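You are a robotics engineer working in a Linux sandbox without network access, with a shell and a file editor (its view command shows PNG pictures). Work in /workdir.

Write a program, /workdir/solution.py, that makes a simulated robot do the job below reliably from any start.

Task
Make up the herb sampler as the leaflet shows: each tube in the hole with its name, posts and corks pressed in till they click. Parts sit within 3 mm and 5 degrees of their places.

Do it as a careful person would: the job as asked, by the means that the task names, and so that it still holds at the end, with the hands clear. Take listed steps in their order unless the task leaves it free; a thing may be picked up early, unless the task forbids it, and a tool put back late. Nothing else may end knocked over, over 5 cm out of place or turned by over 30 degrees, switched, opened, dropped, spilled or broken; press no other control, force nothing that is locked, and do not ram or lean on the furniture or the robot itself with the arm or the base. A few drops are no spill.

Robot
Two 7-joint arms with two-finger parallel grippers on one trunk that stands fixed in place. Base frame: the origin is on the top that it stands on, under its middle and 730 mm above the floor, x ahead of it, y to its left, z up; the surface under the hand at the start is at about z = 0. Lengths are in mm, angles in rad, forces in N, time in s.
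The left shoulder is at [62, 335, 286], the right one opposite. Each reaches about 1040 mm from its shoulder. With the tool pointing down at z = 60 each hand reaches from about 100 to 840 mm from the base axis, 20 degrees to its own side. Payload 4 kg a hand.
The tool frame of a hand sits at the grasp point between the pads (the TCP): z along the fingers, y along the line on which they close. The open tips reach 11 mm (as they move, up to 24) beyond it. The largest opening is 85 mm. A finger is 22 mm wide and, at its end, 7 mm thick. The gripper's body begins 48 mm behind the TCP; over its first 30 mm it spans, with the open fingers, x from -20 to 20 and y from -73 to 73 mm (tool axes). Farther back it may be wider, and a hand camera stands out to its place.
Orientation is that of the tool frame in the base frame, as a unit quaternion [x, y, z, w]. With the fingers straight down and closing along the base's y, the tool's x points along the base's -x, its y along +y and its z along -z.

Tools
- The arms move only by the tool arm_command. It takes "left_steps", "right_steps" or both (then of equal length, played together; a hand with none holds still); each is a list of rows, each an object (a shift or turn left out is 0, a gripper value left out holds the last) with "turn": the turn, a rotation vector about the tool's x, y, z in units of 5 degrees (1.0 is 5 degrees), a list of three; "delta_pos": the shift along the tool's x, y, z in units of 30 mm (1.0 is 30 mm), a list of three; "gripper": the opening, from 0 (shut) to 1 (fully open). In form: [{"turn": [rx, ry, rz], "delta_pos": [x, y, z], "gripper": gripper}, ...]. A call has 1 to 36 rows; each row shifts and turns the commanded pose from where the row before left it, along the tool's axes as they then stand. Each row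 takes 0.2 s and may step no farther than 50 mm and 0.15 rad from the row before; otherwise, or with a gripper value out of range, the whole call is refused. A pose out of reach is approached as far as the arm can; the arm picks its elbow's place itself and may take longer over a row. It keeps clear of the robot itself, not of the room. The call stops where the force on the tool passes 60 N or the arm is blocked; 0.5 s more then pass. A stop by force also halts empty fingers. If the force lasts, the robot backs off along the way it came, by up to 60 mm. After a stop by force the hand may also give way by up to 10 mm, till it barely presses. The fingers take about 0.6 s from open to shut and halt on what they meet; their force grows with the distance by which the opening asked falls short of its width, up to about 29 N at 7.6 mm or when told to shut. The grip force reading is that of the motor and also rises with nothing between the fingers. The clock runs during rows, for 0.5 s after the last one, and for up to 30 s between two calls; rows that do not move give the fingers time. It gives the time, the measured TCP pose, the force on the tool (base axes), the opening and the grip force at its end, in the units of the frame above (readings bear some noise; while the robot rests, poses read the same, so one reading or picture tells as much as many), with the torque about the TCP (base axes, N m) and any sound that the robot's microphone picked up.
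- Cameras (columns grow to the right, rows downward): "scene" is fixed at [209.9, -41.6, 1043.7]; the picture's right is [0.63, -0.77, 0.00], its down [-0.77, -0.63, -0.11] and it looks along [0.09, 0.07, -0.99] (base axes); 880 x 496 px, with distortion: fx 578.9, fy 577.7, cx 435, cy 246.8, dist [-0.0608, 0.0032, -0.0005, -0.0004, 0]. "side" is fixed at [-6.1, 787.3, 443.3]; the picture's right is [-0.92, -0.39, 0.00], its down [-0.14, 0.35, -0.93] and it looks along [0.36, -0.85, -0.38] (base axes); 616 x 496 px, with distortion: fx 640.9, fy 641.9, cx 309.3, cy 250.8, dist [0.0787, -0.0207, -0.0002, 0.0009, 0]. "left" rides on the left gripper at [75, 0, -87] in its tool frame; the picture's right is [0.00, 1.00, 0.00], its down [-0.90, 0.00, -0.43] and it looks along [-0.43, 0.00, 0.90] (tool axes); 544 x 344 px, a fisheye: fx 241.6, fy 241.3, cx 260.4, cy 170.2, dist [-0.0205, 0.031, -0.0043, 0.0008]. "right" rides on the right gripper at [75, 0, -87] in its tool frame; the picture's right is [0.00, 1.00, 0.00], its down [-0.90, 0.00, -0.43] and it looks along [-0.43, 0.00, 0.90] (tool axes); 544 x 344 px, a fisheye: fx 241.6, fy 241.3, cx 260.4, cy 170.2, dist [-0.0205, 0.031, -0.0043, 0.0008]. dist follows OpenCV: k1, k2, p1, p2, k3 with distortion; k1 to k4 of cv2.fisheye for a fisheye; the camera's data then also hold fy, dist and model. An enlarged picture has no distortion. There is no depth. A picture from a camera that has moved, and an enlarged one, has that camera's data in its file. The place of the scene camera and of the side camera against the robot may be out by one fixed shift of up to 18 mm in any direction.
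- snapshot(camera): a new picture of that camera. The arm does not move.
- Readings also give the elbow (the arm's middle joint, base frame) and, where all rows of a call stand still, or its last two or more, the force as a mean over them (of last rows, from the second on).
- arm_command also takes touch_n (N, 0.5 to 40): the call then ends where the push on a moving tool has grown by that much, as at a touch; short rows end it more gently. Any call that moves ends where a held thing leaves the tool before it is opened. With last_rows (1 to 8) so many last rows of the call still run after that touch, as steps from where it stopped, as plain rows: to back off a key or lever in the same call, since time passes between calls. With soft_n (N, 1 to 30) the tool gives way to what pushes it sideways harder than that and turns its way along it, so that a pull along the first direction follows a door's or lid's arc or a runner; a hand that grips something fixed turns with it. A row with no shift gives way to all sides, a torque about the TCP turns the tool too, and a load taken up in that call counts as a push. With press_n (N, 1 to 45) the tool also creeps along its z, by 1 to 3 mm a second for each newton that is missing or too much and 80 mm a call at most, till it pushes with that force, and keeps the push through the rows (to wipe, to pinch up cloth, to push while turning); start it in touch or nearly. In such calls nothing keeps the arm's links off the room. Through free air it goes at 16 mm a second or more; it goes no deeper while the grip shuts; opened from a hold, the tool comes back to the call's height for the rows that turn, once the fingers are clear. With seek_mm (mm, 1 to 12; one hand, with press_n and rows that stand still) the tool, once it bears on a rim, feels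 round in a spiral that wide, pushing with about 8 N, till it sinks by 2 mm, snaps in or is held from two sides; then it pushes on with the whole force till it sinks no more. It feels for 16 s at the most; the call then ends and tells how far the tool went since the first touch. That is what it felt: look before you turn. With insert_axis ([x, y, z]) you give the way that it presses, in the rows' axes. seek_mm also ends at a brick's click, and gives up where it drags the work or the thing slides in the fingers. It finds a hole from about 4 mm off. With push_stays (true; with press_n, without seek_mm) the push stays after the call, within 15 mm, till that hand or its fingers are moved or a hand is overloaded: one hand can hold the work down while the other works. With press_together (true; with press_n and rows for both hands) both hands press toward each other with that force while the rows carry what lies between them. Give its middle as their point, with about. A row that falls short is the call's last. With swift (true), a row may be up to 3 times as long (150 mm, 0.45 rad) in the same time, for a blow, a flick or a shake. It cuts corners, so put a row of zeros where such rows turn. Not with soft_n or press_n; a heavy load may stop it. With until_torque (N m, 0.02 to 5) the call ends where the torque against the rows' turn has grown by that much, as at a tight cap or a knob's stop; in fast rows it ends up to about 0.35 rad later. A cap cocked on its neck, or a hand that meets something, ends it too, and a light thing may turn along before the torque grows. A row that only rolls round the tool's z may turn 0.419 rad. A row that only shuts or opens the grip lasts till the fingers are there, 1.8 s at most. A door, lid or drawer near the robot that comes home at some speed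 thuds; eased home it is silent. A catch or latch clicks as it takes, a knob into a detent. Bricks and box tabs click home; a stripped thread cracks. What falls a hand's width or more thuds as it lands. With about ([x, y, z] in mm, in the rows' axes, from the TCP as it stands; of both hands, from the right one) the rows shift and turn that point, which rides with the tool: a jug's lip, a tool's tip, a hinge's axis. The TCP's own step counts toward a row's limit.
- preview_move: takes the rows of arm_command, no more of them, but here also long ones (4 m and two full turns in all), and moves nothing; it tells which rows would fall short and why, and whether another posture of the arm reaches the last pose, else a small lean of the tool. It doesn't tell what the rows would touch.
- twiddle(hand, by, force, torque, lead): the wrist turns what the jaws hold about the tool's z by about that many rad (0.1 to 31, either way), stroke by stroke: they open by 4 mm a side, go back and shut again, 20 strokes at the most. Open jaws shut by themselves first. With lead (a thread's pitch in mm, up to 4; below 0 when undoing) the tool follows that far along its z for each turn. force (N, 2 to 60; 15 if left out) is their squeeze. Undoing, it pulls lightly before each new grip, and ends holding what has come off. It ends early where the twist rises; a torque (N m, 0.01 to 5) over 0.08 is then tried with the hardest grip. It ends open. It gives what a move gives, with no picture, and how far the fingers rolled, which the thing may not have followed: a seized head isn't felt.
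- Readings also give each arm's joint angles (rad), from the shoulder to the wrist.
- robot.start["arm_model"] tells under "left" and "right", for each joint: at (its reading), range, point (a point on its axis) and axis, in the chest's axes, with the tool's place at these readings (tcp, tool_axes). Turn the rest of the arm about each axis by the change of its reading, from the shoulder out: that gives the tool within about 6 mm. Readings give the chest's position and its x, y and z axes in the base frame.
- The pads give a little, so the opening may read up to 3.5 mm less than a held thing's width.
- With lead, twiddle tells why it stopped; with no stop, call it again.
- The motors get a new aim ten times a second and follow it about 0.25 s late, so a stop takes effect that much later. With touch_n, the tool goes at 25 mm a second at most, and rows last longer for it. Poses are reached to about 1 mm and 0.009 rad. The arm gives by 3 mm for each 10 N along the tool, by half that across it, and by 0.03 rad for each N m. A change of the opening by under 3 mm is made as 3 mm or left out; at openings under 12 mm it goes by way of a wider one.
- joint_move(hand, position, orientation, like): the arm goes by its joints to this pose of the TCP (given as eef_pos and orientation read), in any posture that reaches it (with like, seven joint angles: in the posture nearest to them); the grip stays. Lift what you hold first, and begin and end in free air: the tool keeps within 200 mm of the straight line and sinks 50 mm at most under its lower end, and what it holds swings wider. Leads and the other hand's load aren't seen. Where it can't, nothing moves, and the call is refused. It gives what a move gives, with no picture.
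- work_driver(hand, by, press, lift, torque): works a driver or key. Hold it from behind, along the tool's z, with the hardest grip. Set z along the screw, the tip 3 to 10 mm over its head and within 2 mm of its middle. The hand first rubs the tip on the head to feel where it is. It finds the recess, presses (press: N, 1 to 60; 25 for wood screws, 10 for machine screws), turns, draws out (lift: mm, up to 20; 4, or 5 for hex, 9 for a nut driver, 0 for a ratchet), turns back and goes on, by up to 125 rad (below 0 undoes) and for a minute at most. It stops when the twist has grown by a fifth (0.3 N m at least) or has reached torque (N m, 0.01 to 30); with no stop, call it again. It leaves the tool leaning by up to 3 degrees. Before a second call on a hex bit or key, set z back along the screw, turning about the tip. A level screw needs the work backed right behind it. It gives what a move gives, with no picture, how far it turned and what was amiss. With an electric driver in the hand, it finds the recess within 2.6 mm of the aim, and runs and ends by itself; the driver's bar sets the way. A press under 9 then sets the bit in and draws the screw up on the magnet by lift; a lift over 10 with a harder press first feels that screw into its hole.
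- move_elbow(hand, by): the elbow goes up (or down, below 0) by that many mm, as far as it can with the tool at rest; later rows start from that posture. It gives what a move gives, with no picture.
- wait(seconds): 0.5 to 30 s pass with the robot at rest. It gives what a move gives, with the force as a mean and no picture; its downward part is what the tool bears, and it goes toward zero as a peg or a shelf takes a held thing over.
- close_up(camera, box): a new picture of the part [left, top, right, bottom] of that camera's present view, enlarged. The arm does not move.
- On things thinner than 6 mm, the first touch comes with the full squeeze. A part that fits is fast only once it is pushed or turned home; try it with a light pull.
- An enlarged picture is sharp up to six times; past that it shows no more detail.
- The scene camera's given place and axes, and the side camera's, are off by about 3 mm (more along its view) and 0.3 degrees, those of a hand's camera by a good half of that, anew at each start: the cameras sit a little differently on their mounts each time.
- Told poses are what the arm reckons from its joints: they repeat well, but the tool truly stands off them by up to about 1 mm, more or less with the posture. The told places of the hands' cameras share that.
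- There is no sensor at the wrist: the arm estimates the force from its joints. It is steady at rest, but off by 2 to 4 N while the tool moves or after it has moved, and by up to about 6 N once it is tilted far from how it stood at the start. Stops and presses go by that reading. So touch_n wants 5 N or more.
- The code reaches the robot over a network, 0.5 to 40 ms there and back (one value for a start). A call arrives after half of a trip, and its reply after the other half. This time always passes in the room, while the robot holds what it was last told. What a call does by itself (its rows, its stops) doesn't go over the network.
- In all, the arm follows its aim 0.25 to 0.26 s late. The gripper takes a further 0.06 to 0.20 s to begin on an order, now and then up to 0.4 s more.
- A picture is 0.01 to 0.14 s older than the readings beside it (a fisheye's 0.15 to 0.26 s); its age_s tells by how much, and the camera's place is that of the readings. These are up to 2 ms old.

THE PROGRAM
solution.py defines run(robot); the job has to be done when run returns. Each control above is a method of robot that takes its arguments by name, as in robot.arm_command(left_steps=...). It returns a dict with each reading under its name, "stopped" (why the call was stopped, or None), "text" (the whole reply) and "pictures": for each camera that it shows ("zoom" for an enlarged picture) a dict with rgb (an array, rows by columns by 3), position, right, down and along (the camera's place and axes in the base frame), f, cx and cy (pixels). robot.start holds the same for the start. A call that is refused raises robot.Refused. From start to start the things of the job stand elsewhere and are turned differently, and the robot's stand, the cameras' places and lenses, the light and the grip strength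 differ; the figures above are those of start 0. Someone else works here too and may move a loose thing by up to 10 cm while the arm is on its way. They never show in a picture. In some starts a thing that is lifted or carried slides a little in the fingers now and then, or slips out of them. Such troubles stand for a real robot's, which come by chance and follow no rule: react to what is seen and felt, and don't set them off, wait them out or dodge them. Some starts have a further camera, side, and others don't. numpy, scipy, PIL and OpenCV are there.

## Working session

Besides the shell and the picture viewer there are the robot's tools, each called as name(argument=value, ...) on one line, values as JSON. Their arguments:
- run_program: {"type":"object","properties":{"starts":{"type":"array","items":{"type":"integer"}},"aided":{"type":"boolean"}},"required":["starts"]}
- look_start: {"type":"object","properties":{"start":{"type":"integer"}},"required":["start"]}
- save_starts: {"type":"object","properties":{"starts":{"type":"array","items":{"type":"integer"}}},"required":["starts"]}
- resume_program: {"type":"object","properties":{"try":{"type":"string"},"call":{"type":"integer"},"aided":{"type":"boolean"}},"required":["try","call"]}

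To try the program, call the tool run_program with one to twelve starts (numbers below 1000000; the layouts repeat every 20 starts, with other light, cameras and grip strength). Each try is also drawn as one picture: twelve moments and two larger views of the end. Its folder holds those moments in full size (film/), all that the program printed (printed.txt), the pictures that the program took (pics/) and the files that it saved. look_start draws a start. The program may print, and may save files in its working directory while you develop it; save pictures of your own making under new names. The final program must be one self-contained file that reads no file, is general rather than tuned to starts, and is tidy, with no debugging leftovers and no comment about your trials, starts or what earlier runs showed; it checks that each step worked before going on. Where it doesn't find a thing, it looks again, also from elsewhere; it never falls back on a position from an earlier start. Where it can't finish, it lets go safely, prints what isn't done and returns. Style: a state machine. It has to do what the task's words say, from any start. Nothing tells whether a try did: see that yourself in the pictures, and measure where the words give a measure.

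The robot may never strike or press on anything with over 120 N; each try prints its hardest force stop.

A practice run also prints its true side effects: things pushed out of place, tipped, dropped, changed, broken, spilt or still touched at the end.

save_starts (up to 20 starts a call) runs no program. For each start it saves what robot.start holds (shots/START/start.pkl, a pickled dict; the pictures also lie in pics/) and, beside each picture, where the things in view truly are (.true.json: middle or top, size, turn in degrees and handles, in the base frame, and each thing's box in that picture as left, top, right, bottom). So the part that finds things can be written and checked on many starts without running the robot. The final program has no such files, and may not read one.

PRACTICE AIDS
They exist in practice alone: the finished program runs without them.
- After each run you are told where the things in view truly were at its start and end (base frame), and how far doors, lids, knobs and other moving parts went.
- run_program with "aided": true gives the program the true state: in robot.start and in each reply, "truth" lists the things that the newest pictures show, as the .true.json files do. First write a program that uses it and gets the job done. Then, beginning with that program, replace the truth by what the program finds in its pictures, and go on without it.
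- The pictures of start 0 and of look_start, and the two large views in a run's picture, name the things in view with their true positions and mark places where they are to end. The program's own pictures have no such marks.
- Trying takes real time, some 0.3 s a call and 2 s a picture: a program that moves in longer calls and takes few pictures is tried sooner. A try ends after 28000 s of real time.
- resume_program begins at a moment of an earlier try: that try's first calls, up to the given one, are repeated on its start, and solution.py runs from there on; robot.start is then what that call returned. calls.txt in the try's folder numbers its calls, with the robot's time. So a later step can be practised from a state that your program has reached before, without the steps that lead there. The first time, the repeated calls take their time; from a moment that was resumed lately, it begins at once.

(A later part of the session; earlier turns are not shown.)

```bash
cd /workdir && cat src/f_job.py
```

```text
# ---------------------------------------------------------------- the job

# The least scores that count: of a part from afar and from close by, of one in the rack that
# is expected there and of one that isn't, and of the rack itself.
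FOUND, CONFIRMED, STILL_SEATED, NEWLY_SEATED, RACK_FOUND = 0.46, 0.4, 0.33, 0.45, 0.52
MOST_TROUBLES, MOST_ROUNDS = 30, 150
# What is looked for, round by round: the kinds of parts, the grid of the search, the least score.
STOCKTAKING = (([TEMPLATES[RAIL]], 2.5, FOUND + 0.2), ([TEMPLATES[TUBE]], 1.2, FOUND + 0.06),
               ([TEMPLATES[TUBE] + FALLEN_TUBES], 2.4, FOUND),
               ([TEMPLATES[POST], TEMPLATES[CORK]], 1.2, FOUND))
LOOKOUT = Pose([300, 0, 470], tool_axes(0))
SEARCH_PLACES = list(itertools.product((-400, -140, 120, 380), (70, -130), [0]))
POKES = [0 * X] + [radius * heading(yaw) for radius, step in ((1.2, 90), (2.4, 45))
                   for yaw in range(0, 360, step)]


class Job:
    """The state machine. Each state is a method that returns the next state.

    set_up -> survey -> calibrate -> choose -> approach -> grasp -> carry -> insert -> press
    and back to choose, till nothing is left: -> finish. A part that needs another grasp goes
    carry -> set_down -> choose. After each kind of part comes choose -> inspect, for one that
    is missing choose -> search, and after any trouble recover -> survey.
    """

    def __init__(self, robot):
        self.robot, self.room = robot, Room()
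        self.room.arms = [Arm(robot, name, self.room) for name in ('left', 'right')]
        self.planner = Planner(self.room)
        self.arm = self.room.arms[0]
        self.scene_fix, self.palettes = Pose(), {}
        self.plan = self.placing = self.part = self.origin = None
        self.doubts = []        # things that a closer look did not bear out
        self.lenience = 0.0     # how much lower a score will do, once the search has failed
        self.hint = None        # where a missing part is likely to be
        self.searched = self.inspected = self.grasped = self.by_hand = False
        self.troubles = self.rounds = self.looks = self.misses = 0

    def run(self):
        state = self.set_up
        while state and self.troubles < MOST_TROUBLES + 3:
            try:
                state = state()
            except (Trouble, self.robot.Refused) as trouble:
                print(f'{state.__name__}: {trouble}')
                if isinstance(trouble, Dropped):
                    self.hint = trouble.thing.pose.p
                self.troubles += 1
                state = self.recover if self.troubles < MOST_TROUBLES else self.finish
        for shape, seats in SEATS.items():
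            left = len(seats) - sum(thing.done for thing in self.room.all(shape))
            if left:
                print(f'Not done: {left} of {len(seats)} {shape.name}s not in place.')

    # -- helpers

    def use(self, arm):
        """Go on with an arm while the other one stands aside."""
        if arm is not self.arm:
            self.arm.park()
        self.arm = arm
        return arm

    def park_both(self):
        for arm in sorted(self.room.arms, key=lambda arm: arm is not self.arm):
            arm.park()

    def scene_pictures(self):
        """The whole table, plain and enlarged, by the scene camera or by a hand held high."""
        self.park_both()
        if self.by_hand:
            self.arm.travel(LOOKOUT)
            camera, picture = self.arm.name, self.arm.look().picture
        else:
            camera, picture = 'scene', self.robot.snapshot(camera='scene')['pictures']['scene']
        return picture, overview(self.robot, camera, View(picture))

    def missing(self, shape):
        held = sum(arm.load is not None and arm.load.shape is shape for arm in self.room.arms)
        return len(SEATS[shape]) - len(self.room.all(shape)) - held

    def due(self):
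        """The parts whose turn it is."""
        for shape in SEATS:
            things = [thing for thing in self.room.all(shape)
                      if not thing.done and self.room.free_seats(shape, thing)]
            if things or shape in (POST, RAIL) and self.missing(shape):
                return things
        return []

    def sightings(self, view, camera, templates, area, cell, count, but=None):
        """What may be parts like the templates, other than the things that are known."""
        palette, shape = self.palettes[camera], templates[0][0].shape
        others = [thing for thing in self.room.rivals(shape) if thing is not but]

        def plausible(thing):
            return ((not is_fallen(thing) or palette.shows_herbs(view, thing)) and
                    not explained(view, thing, others))
        found = candidates(view, self.room, templates, area, cell, count, plausible)
        return [palette.judged(view, thing) for thing in filter(plausible, found)]

    def take_stock(self, view, camera, area):
        """Add the missing parts that a picture shows in an area."""
        room = self.room
        for kinds, cell, least in STOCKTAKING:
            counts = [self.missing(templates[0][0].shape) for templates in kinds]
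            found = [thing for templates, count in zip(kinds, counts) if count
                     for thing in self.sightings(view, camera, templates, area, cell, count + 4)]
            for thing in found:
                thing.score -= 0.12 * sum(norm(doubt.pose.p - thing.pose.p) < 12
                                          for doubt in self.doubts if doubt.shape is thing.shape)
            for thing in sorted(found, key=lambda thing: -thing.score):
                if (thing.score > least - self.lenience and self.missing(thing.shape) and
                        not explained(view, thing, room.rivals(thing.shape))):
                    room.things.append(thing)

    def name_tubes(self):
        """Pair the tubes that aren't in place with the labels of their colours."""
        placed = {tube.seat for tube in self.room.all(TUBE) if tube.done}
        herbs = [number for number in range(len(TUBE_HOLES)) if number not in placed]
        tubes = [tube for tube in self.room.all(TUBE) + [self.arm.load]
                 if tube and tube.shape is TUBE and not tube.done]
        if tubes:
            for i, j in zip(*linear_sum_assignment([tube.hues[herbs] for tube in tubes])):
                tubes[i].herb = herbs[j]

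    def recognise(self, view, thing):
        """The part that a close look shows at or near where a thing was thought to be."""
        shape, camera = thing.shape, self.arm.name
        guesses = [settled(view, thing.at(thing.pose.moved(lift * UP)), 2.6)
                   for lift in ((0, -12, 12) if is_fallen(thing) else (0,))]
        if thing.seat is None and (shape is CORK or best_of(guesses).score < 0.55):
            templates = TEMPLATES[shape] + FALLEN_TUBES * (shape is TUBE)
            guesses += self.sightings(view, camera, templates, around(thing.pose.p, 22),
                                      max(0.8, shape.size / 55), 2, thing)
        return best_of(self.palettes[camera].judged(view, settled(view, guess, 1))
                       for guess in guesses)

    def held(self):
        return self.arm.load.at(self.arm.pose @ self.arm.load.pose)

    def measure_load(self):
        """See how the part sits in the fingers: it may have slid down or swung round."""
        arm = self.arm
        view = arm.look([self.held(), self.held().at(self.held().pose.moved(-20 * UP))], 12)
        held, (x, y, z) = self.held(), arm.pose.R.T
        turn = min(3, 120 / held.shape.size)

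        def tried(pose, size):
            ways = freedoms([size * x, 0.4 * y, size * z], [size * turn * y, 0.3 * x, 0.3 * z])
            return fit([view], held.at(pose), ways, 3 * size)
        stayed = tried(held.pose, 1)
        poses = [held.pose.moved(-slide * UP) for slide in (0, 7, 14, 21, 28)]
        if stayed.score < FOUND:
            poses += [pose.moved(0, np.radians(k * turn) * y)
                      for pose in poses[:3] for k in (-12, -6, 6, 12)]
        slid = best_of(tried(pose, 2.5) for pose in poses)
        seen = tried(slid.pose, 1) if slid.score > stayed.score + 0.04 else stayed
        if held.shape in (TUBE, CORK):
            grip = arm.pose.world(fingertip(arm.opening) * UP)
            seen = seen.at(steadied(held.pose, seen.pose, grip, view.pose.p))
        if seen.score > 0.35:
            arm.load = seen.at(arm.pose.inverse() @ seen.pose)
            if held.shape is TUBE:
                arm.load.hues = held.hues + self.palettes[arm.name].judged(view, seen).hues
                self.name_tubes()

    def aim(self):
        """Where the held part has to go, as the camera of its hand sees the rack."""
        room, held, number = self.room, self.held(), self.placing.seat
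        view = self.arm.look(room.rack(), 8)
        base = sure_of(rack_seen(view, room, 5, [held]), RACK_FOUND, 'rack')
        turn = base.pose.R @ room.base.pose.R.T
        room.move_rack(base.pose)
        place = room.seat(held.shape, number).p
        if held.shape is CORK:
            place = self.tube_mouth(number) + (CORK.top - HANDLING[CORK].sink + 0.5) * UP
        return Pose(place, turn @ self.placing.target.R)

    def tube_mouth(self, number):
        """A tube has some play in the rack: see where its mouth is."""
        tube = next(tube for tube in self.room.all(TUBE) if tube.seat == number)
        hiding = balls_of(part for part in self.room.rack()[1:] + [self.held()] if part is not tube)
        view = self.arm.look([Thing(CORK, tube.pose.moved(z * UP)) for z in (28, 48)], 8)
        swings = [np.r_[v, np.cross(UP, v) / TUBE.top] for v in (X, Y)]
        ways = np.vstack([freedoms([0.5 * X, 0.5 * Y, 0.4 * UP]), swings])
        return sure_of(fit([view], tube, ways, 4, hiding), 0.3, 'tube').pose.world(TUBE.top * UP)

    def check_seat(self, shape, number):
        """Bring what is believed of a seat into line with a close look at it."""
        room, arm = self.room, self.arm
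        part = next((thing for thing in room.all(shape) if thing.seat == number), None)
        if not (shape in (RAIL, TUBE) if part else
                self.missing(shape) and number in room.free_seats(shape)):
            return
        seated = Thing(shape, room.seat(shape, number), seat=number)
        view = arm.look([seated], 16)
        hiding = balls_of(thing for thing in room.rack() if thing is not part and
                          (thing.shape is not TUBE or thing.seat != number or shape is RAIL))
        turn = min(1.5, 100 / shape.size)
        ways = freedoms([1.2 * X, 1.2 * Y, 2 * UP], [turn * X, turn * Y])
        home, *high = (fit([view], seated.at(seated.pose.moved(lift * UP)), ways, 5, hiding)
                       for lift in (0, 6, 12))
        seen = self.palettes[arm.name].judged(view, best_of(
            [replace(home, score=home.score + 0.03)] + high))
        if part:
            room.things.remove(part)
        if seen.score > (STILL_SEATED if part else NEWLY_SEATED):
            sits = seen.pose.p[2] - seated.pose.p[2] < 3
            seen.hues = seen.hues + (part or seated).hues
            seen.done = sits and (shape is RAIL or shape is TUBE and np.argmin(seen.hues) == number)
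            room.things.append(seen.at(seated.pose if sits else seen.pose))

    def let_go(self, pose, seat=None, done=False):
        """Open the hand, note where the part now is, and rise clear of it."""
        arm = self.arm
        self.part, arm.load = replace(arm.load, pose=pose, seat=seat, done=done), None
        self.room.things.append(self.part)
        arm.grip(HANDLING[self.part.shape].width + WIDE_GAP)
        arm.rise(50)
        self.part.done |= seat is not None and self.heard_click()

    def heard_click(self):
        clicked, self.room.clicked = self.room.clicked, False
        return clicked

    # -- states

    def set_up(self):
        """Find the board with its cups and rings, the leaflet and the base; after a failure,
        with another camera."""
        self.by_hand = self.troubles % 2 == 1
        room, pictures = self.room, self.scene_pictures()
        board = sure_of(find_board(*map(View, pictures)), FOUND, 'board')
        self.scene_fix = Pose((BOARD.top - board.pose.p[2]) * UP)
        lens, whole = (View(picture, self.scene_fix) for picture in pictures)
        room.board = board = board.at(self.scene_fix @ board.pose)
        leaflet = sure_of(find_leaflet(lens, board), RACK_FOUND, 'leaflet')
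        base = best_of(candidates(whole, room, TEMPLATES[BASE], WORK_AREA, 2.5, 3))
        base = sure_of(base, RACK_FOUND, 'base')
        room.base = max((base, base.at(base.pose @ Pose(R=leaning(180)))),
                        key=lambda turned: np.ptp(Palette(whole, turned).labels))
        room.things = [room.base, leaflet] + [
            Thing(shape, board.pose @ Pose([*place, BOARD.top + shape.top]))
            for shape, places in ((CUP, CUP_PLACES), (RING, RING_PLACES)) for place in places]
        self.palettes['scene'] = Palette(whole, room.base)
        self.take_stock(whole, 'scene', WORK_AREA)
        return self.calibrate

    def survey(self):
        """Find the rack and the loose parts anew."""
        room = self.room
        whole = View(self.scene_pictures()[1], self.scene_fix)
        base = find_rack(whole, room, 130)
        if base.score > RACK_FOUND:
            room.move_rack(base.pose)
        before = [thing for thing in room.things if thing.shape in SEATS and thing.seat is None]
        room.things = [thing for thing in room.things if thing not in before]
        self.take_stock(whole, 'scene', WORK_AREA)
        for new, old in itertools.product(room.all(POST), before):
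            if old.shape is POST and new.seat is None and norm(new.pose.p - old.pose.p) < 20:
                new.pose, new.top_known = same_way_up(new.pose, old.pose), old.top_known
        self.searched = self.inspected = False
        return self.calibrate

    def calibrate(self):
        """Learn from views of the base how each hand's camera sits, and from the board how far
        the scene camera is out."""
        room = self.room
        for arm in [arm for arm in room.arms if arm.name not in self.palettes]:
            self.use(arm)
            arm.mount_error, tools, sightings = Pose(), [], []
            for yaw in (0, np.copysign(90, arm.rest[1]), 180):
                arm.travel(Pose(room.base.pose.p + [30, 0, 160], tool_axes(yaw)), FULL_OPENING)
                view = arm.look([room.base], 30)
                base = find_rack(view, room, 36)
                base = fit([view], base, freedoms(4 * np.eye(3), 0.3 * np.eye(3)), 8)
                sightings.append(sure_of(base, 0.6, 'base').pose)
                tools.append(arm.pose)
            arm.mount_error = mount_error(tools, sightings)
            bases = [tool @ arm.mount_error @ tool.inverse() @ seen
                     for tool, seen in zip(tools, sightings)]
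            if max(norm(base.p - bases[-1].p) for base in bases) > 2.5:
                raise Trouble('the base moved while it was measured')
            view, board = arm.look(), room.board
            for reach in (24, 5):
                ways = freedoms([reach / 2 * X, reach / 2 * Y], [0.3 * UP])
                board = fit([view], board, ways, reach)
            shift = Pose(board.pose.p - room.board.pose.p)
            self.scene_fix, room.board = shift @ self.scene_fix, board
            for thing in room.things:
                thing.pose = shift @ thing.pose
            room.move_rack(bases[-1])
            self.palettes[arm.name] = Palette(arm.look([room.base]), room.base)
        return self.choose

    def choose(self):
        """Pick the next part, the hand and the grasp."""
        room = self.room
        self.name_tubes()
        self.rounds += 1
        if self.rounds > MOST_ROUNDS:
            return self.finish
        if self.arm.load:
            return self.carry
        due, missing = self.due(), any(map(self.missing, SEATS))
        new_stage = not due or self.part and self.part.shape is not due[0].shape
        if not self.inspected and (new_stage or missing and not self.searched):
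            return self.inspect
        if missing and not self.searched:
            return self.search
        if not due and missing and self.lenience < 0.14:
            self.lenience, self.doubts = self.lenience + 0.05, []
            return self.survey
        if not due:
            return self.finish
        for self.part in due:
            if self.part.shape in (POST, CORK) and self.part.seat is not None and (
                    self.part.pose.axis[2] > 0):
                return self.press
        self.plan = self.planner.best_grasp(due) or self.planner.clearing(due)
        if not self.plan:
            self.doubts += due
            raise Trouble(f'there is no way to grasp a {due[0].shape.name}')
        self.looks = self.misses = 0
        return self.approach

    def inspect(self):
        """See from the side whether the parts in the rack sit right, and whether a missing one
        has come to lie in its seat."""
        room, arm = self.room, self.arm
        if self.grasped:
            tools = [Pose(room.base.pose.world(80 * UP), room.base.pose.R @ tool_axes(yaw, -15)) @
                     Pose([25, 0, -135]) for yaw in (90, -90)]
            arm.travel(tools[np.argmin(arm.costs(tools, FULL_OPENING))], FULL_OPENING)
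            base = rack_seen(arm.look(room.rack()), room, 5)
            room.move_rack(sure_of(base, RACK_FOUND, 'rack').pose)
            for shape, seats in SEATS.items():
                for number in range(len(seats)):
                    self.check_seat(shape, number)
        self.inspected = True
        return self.choose

    def search(self):
        """Look for missing parts with the hands' cameras, the likeliest places first."""
        room = self.room
        if self.hint is None:
            self.hint = room.board.pose.world([260 if self.missing(TUBE) else -260, 0, 0])
        middles = room.board.pose.world(SEARCH_PLACES)
        for middle in sorted([self.hint, *middles], key=lambda p: norm((p - self.hint)[:2])):
            arm = self.use(min(room.arms, key=lambda arm: norm(arm.rest - middle)))
            tool = arm.pick_yaw(np.r_[middle[:2], 300])
            arm.travel(tool @ Pose(-25 * X), FULL_OPENING)
            frame = Thing(Plate('area', (260, 260, 40)), Pose([*middle[:2], 20]))
            self.take_stock(arm.look([frame]), arm.name, around(middle, 135))
            if not any(map(self.missing, SEATS)):
                break
        self.hint, self.searched = None, True
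        return self.choose

    def approach(self):
        """Hover over the part, measure it, and plan the grasp again."""
        arm, thing = self.use(self.plan.arm), self.plan.thing
        self.doubts.append(thing)
        arm.travel(self.plan.back(HOVER), self.plan.opening)
        seen = self.recognise(arm.look([thing], 28), thing)
        if seen.score < CONFIRMED - self.lenience:
            self.hint, thing.seat = thing.pose.p, None
            raise Trouble(f'the {thing.shape.name} is not where it was')
        self.doubts.pop()
        thing.pose = same_way_up(seen.pose, thing.pose) if thing.shape is POST else seen.pose
        thing.hues = thing.hues + seen.hues
        self.name_tubes()
        self.plan = self.planner.best_grasp([thing])
        if not self.plan:
            return self.choose
        self.looks += 1
        gap, angle = self.plan.arm.pose.apart(self.plan.back(HOVER))
        return self.grasp if self.looks > 2 or gap < 40 and angle < 35 else self.approach

    def grasp(self):
        """Go in along the fingers, shut them and lift the part."""
        plan = self.plan
        arm, handling = self.use(plan.arm), HANDLING[plan.thing.shape]
        self.grasped, self.inspected, self.room.clicked = True, False, False
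        arm.travel(plan.back(HOVER), plan.opening)
        arm.move(plan.back(32))
        if arm.feel(plan.tool, 10, 4) and norm(arm.pose.p - plan.tool.p) > 2.5:
            arm.shunned.append(plan.tool)
            arm.move(plan.back(HOVER))
            raise Trouble(f'the fingers met something on the way to the {plan.thing.shape.name}')
        tool = arm.pose
        arm.grip(0)
        if not -4.5 < arm.opening - handling.width < 3:
            self.doubts.append(plan.thing)
            arm.grip(plan.opening)
            arm.move(plan.back(HOVER))
            raise Trouble(f'the fingers did not get hold of the {plan.thing.shape.name}')
        place = tool.local(plan.thing.pose.p) * [1, 0, 1]
        swing = rotation(rotation_vector(tool.R.T @ plan.tool.R) * Y)
        arm.load = replace(plan.load, pose=Pose(place, swing @ plan.load.pose.R), seat=None)
        arm.load_width = arm.opening
        self.room.things.remove(plan.thing)
        self.origin = self.held().pose
        arm.rise(45)
        if plan.thing.shape is POST and plan.thing.seat is not None and rack_seen(
                arm.look(self.room.rack()), self.room, 5, [self.held()]).score < 0.3:
            arm.feel(tool, 8, 2)
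            self.let_go(self.room.seat(POST, plan.thing.seat), plan.thing.seat, True)
            raise Trouble('the post is fast after all: the base came up with it')
        return self.carry

    def carry(self):
        """Bring the part to above where it goes, and see how it sits in the fingers."""
        arm = self.arm
        self.placing = (self.planner.best_placing(arm, self.misses > 3) or
                        Placing(0, self.origin, None))
        tool = self.placing.target @ arm.load.pose.inverse()
        above, beside = (40, 0) if self.placing.seat is None else HANDLING[arm.load.shape].outlook
        arm.travel(tool.moved(above * UP + np.copysign(beside, tool.R[0, 1]) * tool.R[:, 1]))
        before = arm.load
        self.measure_load()
        if max(before.pose.apart(arm.load.pose)) > 6 or arm.load.herb != before.herb:
            return self.choose
        return self.set_down if self.placing.seat is None else self.insert

    def set_down(self):
        """Put the part on a free spot, to take it anew."""
        arm = self.arm
        tool = self.placing.target @ arm.load.pose.inverse()
        arm.move(tool.moved(12 * UP))
        arm.feel(tool.moved(-0.5 * UP), 7, 1.5)
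        self.let_go(self.placing.target)
        return self.choose

    def insert(self):
        """Lower the part into its seat; where it lands on the rim, try a little to the side."""
        arm, shape, number = self.arm, self.arm.load.shape, self.placing.seat
        handling = HANDLING[shape]
        home = self.aim() @ arm.load.pose.inverse()
        arm.move(home.moved((handling.sink + 18) * UP))
        for offset in POKES[:1 + 4 * self.misses]:
            aimed = home.moved(offset)
            for height in (9, 3):
                arm.move(aimed.moved((handling.sink + height) * UP))
            short = arm.push(aimed, handling.push)
            if self.room.clicked or -4 < short < handling.slack:
                self.let_go(self.room.seat(shape, number), number, shape in (RAIL, TUBE))
                return self.choose
            arm.move(aimed.moved((handling.sink + 9) * UP))
            if short < 0:
                break
        self.misses += 1
        return self.choose

    def press(self):
        """Press a post or a cork with the shut fingers till it clicks. A post that won't click
        stands upside down."""
        arm, part = self.arm, self.part
        place = part.pose.p + (part.shape.top + fingertip(0)) * UP
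        tool = arm.pick_yaw(place + 20 * UP).moved(-20 * UP)
        arm.travel(tool.moved(25 * UP), 0)
        for force in (24,) if part.shape is POST else (26, 36):
            arm.move(tool.moved(8 * UP))
            there = arm.push(tool, force) > -5
            if self.room.clicked or not there:
                break
        arm.rise(40)
        if there and self.heard_click():
            part.done = True
        elif there and part.shape is POST:
            part.pose, part.top_known = part.pose @ Pose(R=leaning(0, 180)), True
        else:
            self.room.things.remove(part)
            raise Trouble(f'the {part.shape.name} did not click')
        return self.choose

    def recover(self):
        """Get clear of everything and look again."""
        arm = self.arm
        if not arm.load:
            arm.grip(min(arm.opening + WIDE_GAP, FULL_OPENING))
        if arm.pose.p[2] < 200:
            arm.rise(60)
        return self.survey if self.room.base else self.set_up

    def finish(self):
        """Put back what a hand still holds, and take the hands away."""
        arm = self.arm
        if arm.load:
            if self.troubles <= MOST_TROUBLES:
                arm.travel((self.origin @ arm.load.pose.inverse()).moved(45 * UP))
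            arm.feel(arm.pose.moved(-arm.pose.p[2] * UP), 8, 3)
            self.let_go(self.held().pose)
        self.park_both()
        return None


def run(robot):
    Job(robot).run()
```

```bash
cd /workdir && cat src/a_geometry.py src/b_vision.py
```

```text
"""Make up the herb sampler in the leaflet's order: posts, rail, tubes, corks.

The parts are found and measured by matching their outlines in enlarged pictures. A planner
picks the hand, the grasp and the way, and puts a part down to take it anew where one grasp
can't bring it into its place. The class Job at the end is the state machine.
Lengths are in mm; angles are in degrees unless they are joint angles or rotation vectors.
"""
import itertools
from dataclasses import dataclass, replace

import cv2
import numpy as np
from scipy.optimize import least_squares, linear_sum_assignment
from scipy.spatial.transform import Rotation

X, Y, UP = np.eye(3)


class Trouble(Exception):
    """A step did not work."""


# ---------------------------------------------------------------- geometry

def norm(v):
    return np.linalg.norm(v, axis=-1)


def unit(v):
    v = np.asarray(v, float)
    return v / np.maximum(norm(v), 1e-9)[..., None]


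def ramp(x):
    """A cost that sets in softly above zero."""
    return np.maximum(x, 0) ** 2


def rotation(vector):
    return cv2.Rodrigues(np.asarray(vector, float))[0]


def rotation_vector(R):
    return Rotation.from_matrix(R).as_rotvec()


def heading(yaw):
    return np.array([np.cos(np.radians(yaw)), np.sin(np.radians(yaw)), 0.0])


def azimuth(v):
    return np.degrees(np.arctan2(v[1], v[0]))


def wrap(angle):
    return (angle + 180) % 360 - 180


def leaning(yaw, pitch=0.0):
    """Axes whose z leans from the vertical toward the heading yaw."""
    return rotation(np.radians(yaw) * UP) @ rotation([0, np.radians(pitch), 0])


class Pose:
    """A place p with axes R."""

    def __init__(self, p=(0, 0, 0), R=np.eye(3)):
        self.p, self.R = np.array(p, float), R

    def __matmul__(self, other):
        return Pose(self.world(other.p), self.R @ other.R)

    def world(self, points):
        return np.asarray(points) @ self.R.T + self.p

    def local(self, points):
        return (points - self.p) @ self.R

    def inverse(self):
        return Pose(-self.p @ self.R, self.R.T)

    def moved(self, shift, turn=(0, 0, 0)):
        """Shifted, and turned about its own place, in the outer axes."""
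        return Pose(self.p + shift, rotation(turn) @ self.R)

    def apart(self, other):
        return norm(self.p - other.p), np.degrees(norm(rotation_vector(self.R.T @ other.R)))

    @property
    def axis(self):
        return self.R[:, 2]


# ---------------------------------------------------------------- shapes

def circle(centre, radius, step):
    """Points and tangents of a level circle."""
    angle = np.linspace(0, 2 * np.pi, 2 * max(5, round(np.pi * radius / step)), endpoint=False)
    out = np.c_[np.cos(angle), np.sin(angle), 0 * angle]
    return np.asarray(centre) + radius * out, np.c_[-out[:, 1], out[:, 0], out[:, 2]]


def line(a, b, step):
    a, b = np.asarray(a, float), np.asarray(b, float)
    count = max(1, round(norm(b - a) / step))
    return a + np.outer((np.arange(count) + 0.5) / count, b - a), np.tile(unit(b - a), (count, 1))


def edge_rows(points, tangents, weight):
    """Outline samples as rows of place, tangent and weight."""
    return np.c_[points, tangents, np.broadcast_to(weight, len(points))]


class Turned:
    """A solid of revolution: its profile of (radius, height) from bottom to top, and circles
    (radius, height) that show on its top."""

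    def __init__(self, name, profile, marks=()):
        self.name, self.profile, self.marks = name, np.array(profile, float), marks
        self.radius, self.top = self.profile.max(0)
        self.size = np.hypot(self.radius, self.top)
        self.sides = np.diff(self.profile, axis=0)
        self.normals = unit(self.sides[:, ::-1] * [1, -1])
        heights = np.linspace(-1, 1, 2 + int(self.top / 4)) * (self.top - 5)
        self.balls = np.c_[np.outer(heights, UP), self.radius_at(heights)]

    def height(self, pitch):
        """How high its middle is when it rests with its axis leaning by pitch."""
        return (self.profile @ [abs(np.sin(np.radians(pitch))), -np.cos(np.radians(pitch))]).max()

    def radius_at(self, z):
        return np.interp(z, self.profile[:, 1], self.profile[:, 0], left=-1, right=-1)

    def distance(self, points):
        r, z = np.hypot(points[..., 0], points[..., 1]), points[..., 2]
        offset = np.stack([r, z], -1)[..., None, :] - self.profile[:-1]
        share = np.clip((offset * self.sides).sum(-1) / (self.sides ** 2).sum(-1), 0, 1)
        gap = norm(offset - share[..., None] * self.sides).min(-1)
        return np.where(r < self.radius_at(z), -gap, gap)

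    def flanks(self, eye, low, high, step):
        """The two lines along which the eye grazes the side between two profile points."""
        nr, nz = unit([high[1] - low[1], low[0] - high[0]])
        cosine = (nr * low[0] + nz * (low[1] - eye[2])) / (nr * norm(eye[:2]) + 1e-9)
        for sign in (-1, 1) if abs(cosine) < 1 else ():
            out = heading(azimuth(eye) + sign * np.degrees(np.arccos(cosine)))
            yield line(low[0] * out + low[1] * UP, high[0] * out + high[1] * UP, step)

    def outline(self, eye, step):
        rows = [edge_rows(*circle(z * UP, r, step), 0.7) for r, z in self.marks]
        for k, (r, z) in enumerate(self.profile[1:-1]):
            points, tangents = circle(z * UP, r, step)
            sight = unit(eye - points)
            sight = np.c_[(sight[:, :2] * points[:, :2]).sum(1) / r, sight[:, 2]]
            below, above = (sight @ self.normals[k:k + 2].T > 0).T
            crease = 0.5 * (1 - self.normals[k] @ self.normals[k + 1])
            rows.append(edge_rows(points, tangents, (below ^ above) + crease * (below & above)))
        for low, high in zip(self.profile, self.profile[1:]):
            if high[1] - low[1] > 2:
                rows += [edge_rows(*flank, 1) for flank in self.flanks(eye, low, high, step)]
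        rows = np.vstack(rows)
        rows = rows[rows[:, 6] > 0]
        rays = rows[:, :3] + np.geomspace(0.7, 2 * self.size, 14)[:, None, None] * unit(
            eye - rows[:, :3])
        inside = np.hypot(rays[..., 0], rays[..., 1]) < self.radius_at(rays[..., 2]) - 0.1
        return rows[~inside.any(0)]


class Tube(Turned):
    """A glass tube; what shows best is its coloured band and the herbs in it."""
    BAND, BAND_RADIUS, HERBS, HERB_RADIUS = (17.0, 37.0), 12.7, 37.3, 10.8
    CORE = np.vstack([circle(z * UP, 6, 4)[0] for z in (-15, 0, 15, 25, 35)])

    def __init__(self):
        super().__init__('tube', [(0, -57.5), (12.5, -57.5), (12.5, 57.5), (0, 57.5)])

    def outline(self, eye, step):
        r, band, rows = self.radius, self.BAND_RADIUS, []
        for radius, z, weight, all_round in (
                (band, self.BAND[0], 1, False), (band, self.BAND[1], 1, False),
                (self.HERB_RADIUS, self.HERBS, 1, eye[2] > self.HERBS),
                (r, self.top, 0.4, True), (r, -self.top, 0.3, False)):
            points, tangents = circle(z * UP, radius, step)
            front = ((eye - points)[:, :2] * points[:, :2]).sum(1) > 0
            rows.append(edge_rows(points, tangents, weight)[front | all_round])
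        levels = (-self.top, *self.BAND, self.top)
        for low, high, radius, weight in zip(levels, levels[1:], (r, band, r), (0.4, 1, 0.4)):
            rows += [edge_rows(*flank, weight)
                     for flank in self.flanks(eye, (radius, low), (radius, high), step)]
        return np.vstack(rows)

    def colour_spots(self, eye):
        """Places on the band that face the eye."""
        return np.array([self.radius * heading(azimuth(eye) + turn) + z * UP
                         for turn in range(-50, 51, 10)
                         for z in np.linspace(self.BAND[0] + 3, self.BAND[1] - 3, 5)])


class Plate:
    """A flat box, with circles (x, y, height over the top, radius) that show on it."""

    def __init__(self, name, size, marks=(), corner=0.0):
        self.name, self.half, self.marks, self.corner = name, np.array(size) / 2, marks, corner
        self.radius, self.top, self.size = self.half[1], self.half[2], norm(self.half)
        ball = max(self.top, self.radius / 5)
        spread = [np.linspace(ball - h, h - ball, 1 + int(h / ball)) for h in self.half[:2]]
        self.balls = np.array([(x, y, 0, ball) for x, y in itertools.product(*spread)])

    def height(self, pitch):
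        return self.top

    def distance(self, points):
        out = np.abs(points) - self.half
        return norm(np.maximum(out, 0)) + np.minimum(out.max(-1), 0)

    def outline(self, eye, step):
        top = np.copysign(self.top, eye[2]) * UP
        rows = [edge_rows(*circle(top + place, r, min(step, r / 2)), 1) for *place, r in self.marks]
        for k, sign in itertools.product((0, 1), (-1, 1)):
            middle = sign * self.half[k] * np.eye(3)[k]
            reach = (self.half[1 - k] - self.corner) * np.eye(3)[1 - k]
            points, tangents = line(middle - reach, middle + reach, 1.5 * step)
            shows = sign * eye[k] - self.half[k] > 0.1 * abs(eye[2])
            rows.append(edge_rows(points + top, tangents, 0.5 if shows else 1))
            if shows:
                rows.append(edge_rows(points - top, tangents, 0.5))
        return np.vstack(rows)


TUBE_HOLES = (-84, -42, 0, 42, 84)
POST_HOLES = (-118, 118)
LABEL_ROW = -24
CUP_PLACES = ((200, 0), (260, 0), (200, 70), (260, 70), (320, 70))
RING_PLACES = ((-200, -70), (-260, -70))
BOARD = Plate('board', (720, 240, 10), [(*place, 28, 19.5) for place in CUP_PLACES] +
              [(*place, 10, r) for place in RING_PLACES for r in (5.75, 11.5)])
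BASE = Plate('base', (270, 64, 22),
             [(x, 0, 0, 13.3) for x in TUBE_HOLES] + [(x, 0, 0, 5.2) for x in POST_HOLES], 4)
RAIL = Plate('rail', (270, 42, 12),
             [(x, 0, 0, 13.3) for x in TUBE_HOLES] + [(x, 0, 0, 5.7) for x in POST_HOLES], 4)
LEAFLET = Plate('leaflet', (420, 300, 2))
POST = Turned('post', [(0, -35), (3.8, -35), (5, -33.8), (5, -24), (9, -24), (9, 24), (5, 24),
                       (5, 33.8), (3.8, 35), (0, 35)])
CORK = Turned('cork', [(0, -13), (8.2, -13), (10, -11), (10, -0.5), (13.94, -0.5), (13.94, 11),
                       (12.5, 13), (0, 13)])
TUBE = Tube()
CUP = Turned('cup', [(0, -14), (19.5, -14), (19.5, 14), (0, 14)], [(13.5, 14)])
RING = Turned('ring', [(0, -5), (11.5, -5), (11.5, 5), (0, 5)], [(5.75, 5)])
BOARD_TOP = 2 * BOARD.top

# The parts in the leaflet's order, with their middles (x, z) in the axes of the base.
SEATS = {POST: [(x, 35.0) for x in POST_HOLES], RAIL: [(0, 65.0)],
         TUBE: [(x, 57.0) for x in TUBE_HOLES], CORK: [(x, 115.5) for x in TUBE_HOLES]}


@dataclass(eq=False)
class Thing:
    shape: object
    pose: Pose
    score: float = 0.0          # how well its outline matched when last seen
    hues: object = 0.0          # of a tube: how much its colour speaks against each label
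    herb: int = None            # of a tube: the number of the label that it belongs to
    top_known: bool = True      # of a post: whether its axis is known to point to its top
    seat: int = None            # the number of the place in the rack where it is
    done: bool = False
    former: tuple = ()          # the poses from which it has been taken up

    def at(self, pose):
        return replace(self, pose=pose)

    def distance(self, points):
        return self.shape.distance(self.pose.local(points))

    def balls(self):
        return np.c_[self.pose.world(self.shape.balls[:, :3]), self.shape.balls[:, 3]]

    def outline(self, eye, step):
        rows = self.shape.outline(self.pose.local(eye), step)
        return self.pose.world(rows[:, :3]), rows[:, 3:6] @ self.pose.R.T, rows[:, 6]


# ---------------------------------------------------------------- seeing

COLOUR_AXES = np.array([[0.3, 0.5, 0.2], [2.4, -2.4, 0.0], [0.9, 0.9, -1.8]], np.float32)
LINEAR_LIGHT = (np.arange(256, dtype=np.float32) / 255) ** np.float32(2.2)
FAINT_EDGE = 0.13
STRIP = 96      # rows of cells that are worked on at a time, to save memory
NO_BALLS = np.zeros((0, 4))


def sample(image, pixels):
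    pixels = pixels.astype(np.float32)
    return cv2.remap(image, pixels[..., 0], pixels[..., 1], cv2.INTER_LINEAR)


def edge_tensor(rgb, blur):
    """The products xx, xy, yy of the colour gradient, and what they come to at a faint edge."""
    image = cv2.GaussianBlur(cv2.transform(cv2.LUT(rgb, LINEAR_LIGHT), COLOUR_AXES), (0, 0), blur)
    gx, gy = (cv2.Sobel(image, cv2.CV_32F, *order, scale=2.5 * blur / 8)
              for order in ((1, 0), (0, 1)))
    faint = FAINT_EDGE * (image[..., 0] + 0.012)
    return np.dstack([(gx * gx).sum(2), (gx * gy).sum(2), (gy * gy).sum(2), faint * faint])


def edge_across(tensor, nx, ny):
    """The contrast across a direction, and from 0 to 1 how surely an edge runs square to it."""
    xx, xy, yy, faint = np.moveaxis(tensor, -1, 0)
    across = np.maximum(nx * nx * xx + 2 * nx * ny * xy + ny * ny * yy, 0)
    share = across / (xx + yy + 1e-12)
    return np.sqrt(across), across / (across + faint + 1e-12) * share * share * share


class View:
    """A picture and its camera. fix corrects the camera's told pose; blockers are balls
    (x, y, z, radius) that hide what lies behind them."""

    def __init__(self, picture, fix=Pose(), blockers=NO_BALLS):
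        self.picture, self.blockers = picture, blockers
        self.rgb = np.ascontiguousarray(picture['rgb'], np.uint8)
        axes = np.array([picture[name] for name in ('right', 'down', 'along')], float).T
        self.pose = fix @ Pose(picture['position'], axes)
        self.size = np.array(self.rgb.shape[1::-1])
        self.tensor = None

    def project(self, points):
        data = self.picture
        x, y, z = np.moveaxis(self.pose.local(points), -1, 0)
        if data.get('model') == 'fisheye':
            off_axis = np.hypot(x, y) + 1e-9
            angle = np.arctan2(off_axis, z)
            gain = angle * np.polyval(np.r_[data['dist'][::-1], 1], angle ** 2) / off_axis
        else:
            gain = 1 / np.maximum(z, 1)
            if data.get('dist') is not None:
                gain = gain * np.polyval([*data['dist'][1::-1], 1], (x * x + y * y) * gain ** 2)
        return np.stack([x * gain * data['f'] + data['cx'],
                         y * gain * data.get('fy', data['f']) + data['cy']], -1)

    def pixel(self, point):
        """How many mm a pixel spans at a point."""
        return norm(point - self.pose.p) / self.picture['f']

    def holds(self, pixels):
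        u, v = np.moveaxis(pixels, -1, 0)
        return (u > 3) & (v > 3) & (u < self.size[0] - 4) & (v < self.size[1] - 4)

    def covers(self, points):
        return self.holds(self.project(points))

    def shows(self, points, blockers=NO_BALLS):
        balls = np.vstack([self.blockers, blockers])
        rays, centres = points - self.pose.p, balls[:, :3] - self.pose.p
        along = unit(rays) @ centres.T
        depth = balls[:, 3] ** 2 - (centres ** 2).sum(1) + along ** 2
        hidden = (depth > 0) & (along > 0) & (along < norm(rays)[:, None])
        return self.covers(points) & ~hidden.any(1)

    def colours(self, points):
        return sample(self.rgb, self.project(points)[None])[0].astype(float)

    def edges_near(self, points, tangents, reach):
        """For each outline point its normal in the picture, and the offsets (in pixels) and
        strengths of the edges that cross that normal."""
        if self.tensor is None:
            self.tensor = edge_tensor(self.rgb, 1.1)
        pixels = self.project(points)
        normals = unit(self.project(points + 0.1 * tangents) - pixels)[:, ::-1] * [1, -1]
        offsets = np.arange(-np.ceil(reach) - 2, np.ceil(reach) + 3)
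        strip = sample(self.tensor, pixels[:, None] + offsets[:, None] * normals[:, None])
        contrast, sure = edge_across(strip, normals[:, :1], normals[:, 1:])
        before, here, after = contrast[:, :-2], contrast[:, 1:-1], contrast[:, 2:]
        peak = (here > before) & (here >= after)
        shift = 0.5 * (after - before) / np.maximum(2 * here - before - after, 1e-12)
        return normals, offsets[1:-1] + peak * shift, peak * sure[:, 1:-1]


def enlarged(robot, camera, lens, points, margin):
    """A close-up of the part of a camera's present view, lens, that holds the points."""
    points = np.reshape(points, (-1, 3))
    pixels = np.clip(lens.project(points), 0, lens.size)
    border = max(margin / lens.pixel(points.mean(0)), 4)
    low = np.maximum(pixels.min(0) - border, 0)
    high = np.minimum(pixels.max(0) + border, lens.size)
    return robot.close_up(camera=camera, box=[int(v) for v in (*low, *high)])['pictures']['zoom']


def search(view, templates, low, high, cell, least, count):
    """Slide things that stand at x = y = 0 over an area of the table and return the best hits."""
    eye, level = view.pose.p, np.mean([t.pose.p[2] for t in templates])
    outlines = [t.outline(eye - [*(low + high) / 2, 0], 4 * cell)[0] for t in templates]
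    relief = max(np.abs(points[:, 2] - level).max() for points in outlines)
    slant = 1.2 * norm(np.maximum(abs(low - eye[:2]), abs(high - eye[:2]))) / (eye[2] - level)
    rim = int((max(norm(o[:, :2]).max() for o in outlines) + 2 * relief * slant) / cell) + 4
    cells = np.ceil((high - low) / cell).astype(int)
    maps = edge_maps(view, low - rim * cell, cells + 2 * rim, cell, level)
    window = int(max(24 / cell, 2 * (eye[2] - level) / relief))
    best, which = np.zeros(cells, np.float32), np.zeros(cells, int)
    for xs, ys in itertools.product(*(np.array_split(np.arange(n), -(-n // window))
                                      for n in cells)):
        anchor = np.r_[low + cell * np.array([xs.mean(), ys.mean()]), 0]
        area = np.s_[xs[0]:xs[-1] + 1, ys[0]:ys[-1] + 1]
        for number, template in enumerate(templates):
            spots, bins, weights = flat_outline(template, eye - anchor, level, 3 * cell)
            corners = np.clip(np.round(spots / cell).astype(int), -rim, rim) + rim + [xs[0], ys[0]]
            total = np.zeros((len(xs), len(ys)), np.float32)
            for (i, j), k, weight in zip(corners, bins, weights / weights.sum()):
                cv2.scaleAdd(maps[k, i:i + len(xs), j:j + len(ys)], weight, total, total)
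            which[area][total > best[area]] = number
            best[area] = np.maximum(best[area], total)
    peaks = np.argwhere((best >= cv2.dilate(best, np.ones((9, 9)))) & (best > least))
    hits = []
    for i, j in sorted(peaks, key=lambda peak: -best[tuple(peak)])[:count]:
        template = templates[which[i, j]]
        hits.append(template.at(template.pose.moved(np.r_[low + cell * np.array([i, j]), 0])))
    return hits


def edge_maps(view, low, cells, cell, level):
    """The picture laid onto a level plane: how sure an edge is in each of eight directions."""
    fine = int(np.clip(round(cell / view.pixel(np.r_[low + cells * cell / 2, level])), 2, 4))
    maps = np.zeros((8, *cells), np.float32)
    for first in range(0, cells[0], STRIP):
        count = min(STRIP, cells[0] - first)
        xs = low[0] + cell * np.arange(first - 6, first + count + 6)
        plane = np.dstack(np.broadcast_arrays(xs[:, None], low[1] + cell * np.arange(cells[1]),
                                              level))
        pixels = cv2.resize(view.project(plane).astype(np.float32), None, fx=fine, fy=fine)
        inside = cv2.erode(view.holds(pixels).astype(np.uint8), np.ones((7, 7)))
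        tensor = edge_tensor(sample(view.rgb, pixels), 1.0) * inside[..., None]
        for k, angle in enumerate(np.arange(8, dtype=np.float32) * np.float32(np.pi / 8)):
            sure = edge_across(tensor, np.cos(angle), -np.sin(angle))[1]
            sure = cv2.resize(cv2.dilate(sure, np.ones((3, 3))), plane.shape[1::-1],
                              interpolation=cv2.INTER_AREA)
            maps[k, first:first + count] = cv2.GaussianBlur(sure, (0, 0), 0.6)[6:-6]
    return maps


def flat_outline(thing, eye, level, step):
    """A thing's outline as the eye throws it onto a level plane, with each piece's direction."""
    points, tangents, weights = thing.outline(eye, step)
    spots, ahead = ((eye + (p - eye) * (eye[2] - level) / (eye[2] - p[:, 2:]))[:, :2]
                    for p in (points, points + 0.1 * tangents))
    bins = np.round(np.arctan2(*(ahead - spots).T[::-1]) / (np.pi / 8)).astype(int) % 8
    return spots, bins, weights


def freedoms(shifts=(), turns=()):
    """The ways in which a thing may be off, as rows of shift and turn of the likely size."""
    return np.array([np.r_[v, 0, 0, 0] for v in shifts] +
                    [np.r_[0, 0, 0, np.radians(v)] for v in turns])


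def fit(views, thing, ways, reach, blockers=NO_BALLS):
    """Move a thing along the given ways, by about reach at most, till its outline lies on the
    pictures' edges. Returns it with the share of its outline that matched as its score."""
    finest = max(0.12, 0.8 * min(view.pixel(thing.pose.p) for view in views))
    step = np.clip(thing.shape.size / 40, 0.8, 3.0)
    amounts, fitted = np.zeros(len(ways)), thing
    widths = np.geomspace(max(reach / 5, 2 * finest), finest, 4)
    for width in widths:
        wide = width == widths[0]
        parts = [edge_evidence(view, fitted, ways, step, 1.3 * reach if wide else 4 * width, width,
                               blockers) for view in views]
        parts = [part for part in parts if part]
        if not parts:
            return replace(thing, score=0.0)
        change = best_guess(parts, len(ways)) if wide else np.zeros(len(ways))
        for _ in range(5):
            matrix, pull = np.eye(len(ways)), -amounts
            for slopes, offsets, strengths, weights in parts:
                near = strengths * np.exp(-0.5 * (offsets - (slopes @ change)[:, None]) ** 2)
                share = near * (0.3 * weights / (near.sum(1) + 0.1))[:, None]
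                matrix = matrix + slopes.T @ (slopes * share.sum(1)[:, None])
                pull = pull + slopes.T @ (share * offsets).sum(1)
            change = np.linalg.solve(matrix, pull)
        amounts = amounts + change
        fitted = thing.at(thing.pose.moved(*np.split(amounts @ ways, 2)))
    matched = sum(weights @ (strengths * np.exp(-(offsets - (slopes @ change)[:, None]) ** 2 / 8))
                  .max(1) for slopes, offsets, strengths, weights in parts)
    fitted.score = matched / (sum(part[3].sum() for part in parts) + 8)
    return fitted


def edge_evidence(view, thing, ways, step, reach, width, blockers):
    """How each outline point moves with each way, and the edges near it, in units of width."""
    points, tangents, weights = thing.outline(view.pose.p, step)
    seen = view.shows(points, blockers)
    if seen.sum() < 12:
        return None
    points, pixel = points[seen], view.pixel(thing.pose.p)
    normals, offsets, strengths = view.edges_near(points, tangents[seen], reach / pixel)
    motions = ways[:, None, :3] + np.cross(ways[:, None, 3:], points - thing.pose.p)
    slopes = ((view.project(points + 0.01 * motions) - view.project(points)) * normals).sum(2) * 100
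    scale = min(pixel / width, 1.25)
    return slopes.T * scale, offsets * scale, strengths, weights[seen]


def best_guess(parts, size):
    """Of many guesses at how far a thing is off, the one that puts most outline on edges."""
    spread = np.linspace(0, 1.3, 1500)[:, None]
    guesses = spread * np.random.default_rng(0).normal(size=(len(spread), size))
    merit = -0.002 * (guesses ** 2).sum(1) * sum(part[3].sum() for part in parts)
    for slopes, offsets, strengths, weights in parts:
        span = int(2 * np.abs(offsets).max()) + 4
        grid = np.arange(-span, span + 1) / 2
        table = (strengths[:, None] * np.exp(-0.5 * (offsets[:, None] - grid[:, None]) ** 2)).max(2)
        index = np.clip(np.round(2 * guesses @ slopes.T).astype(int) + span, 0, 2 * span)
        merit += table[np.arange(len(table)), index] @ weights
    return guesses[np.argmax(merit)]


def mount_error(tools, sightings):
    """How a hand camera sits off its told place, in the tool's axes, from where the base seemed
    to be at several tool poses."""
    ends = np.outer(POST_HOLES, (1, 0, 0)) + BASE.top * UP
    first = Pose([*sightings[0].p[:2], BOARD_TOP + BASE.top],
                 leaning(azimuth(sightings[0].R[:, 0])))

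    def error(x):
        return Pose(x[:3], rotation(x[3:6]))

    def misfit(x):
        base = first.moved([x[6], x[7], 0], x[8] * UP).world(ends)
        gaps = [(tool @ error(x) @ tool.inverse() @ seen).world(ends) - base
                for tool, seen in zip(tools, sightings)]
        return np.r_[np.ravel(gaps) / 0.25, x[:3] / 4, x[3:6] / 0.004]

    return error(least_squares(misfit, np.zeros(9)).x)
```

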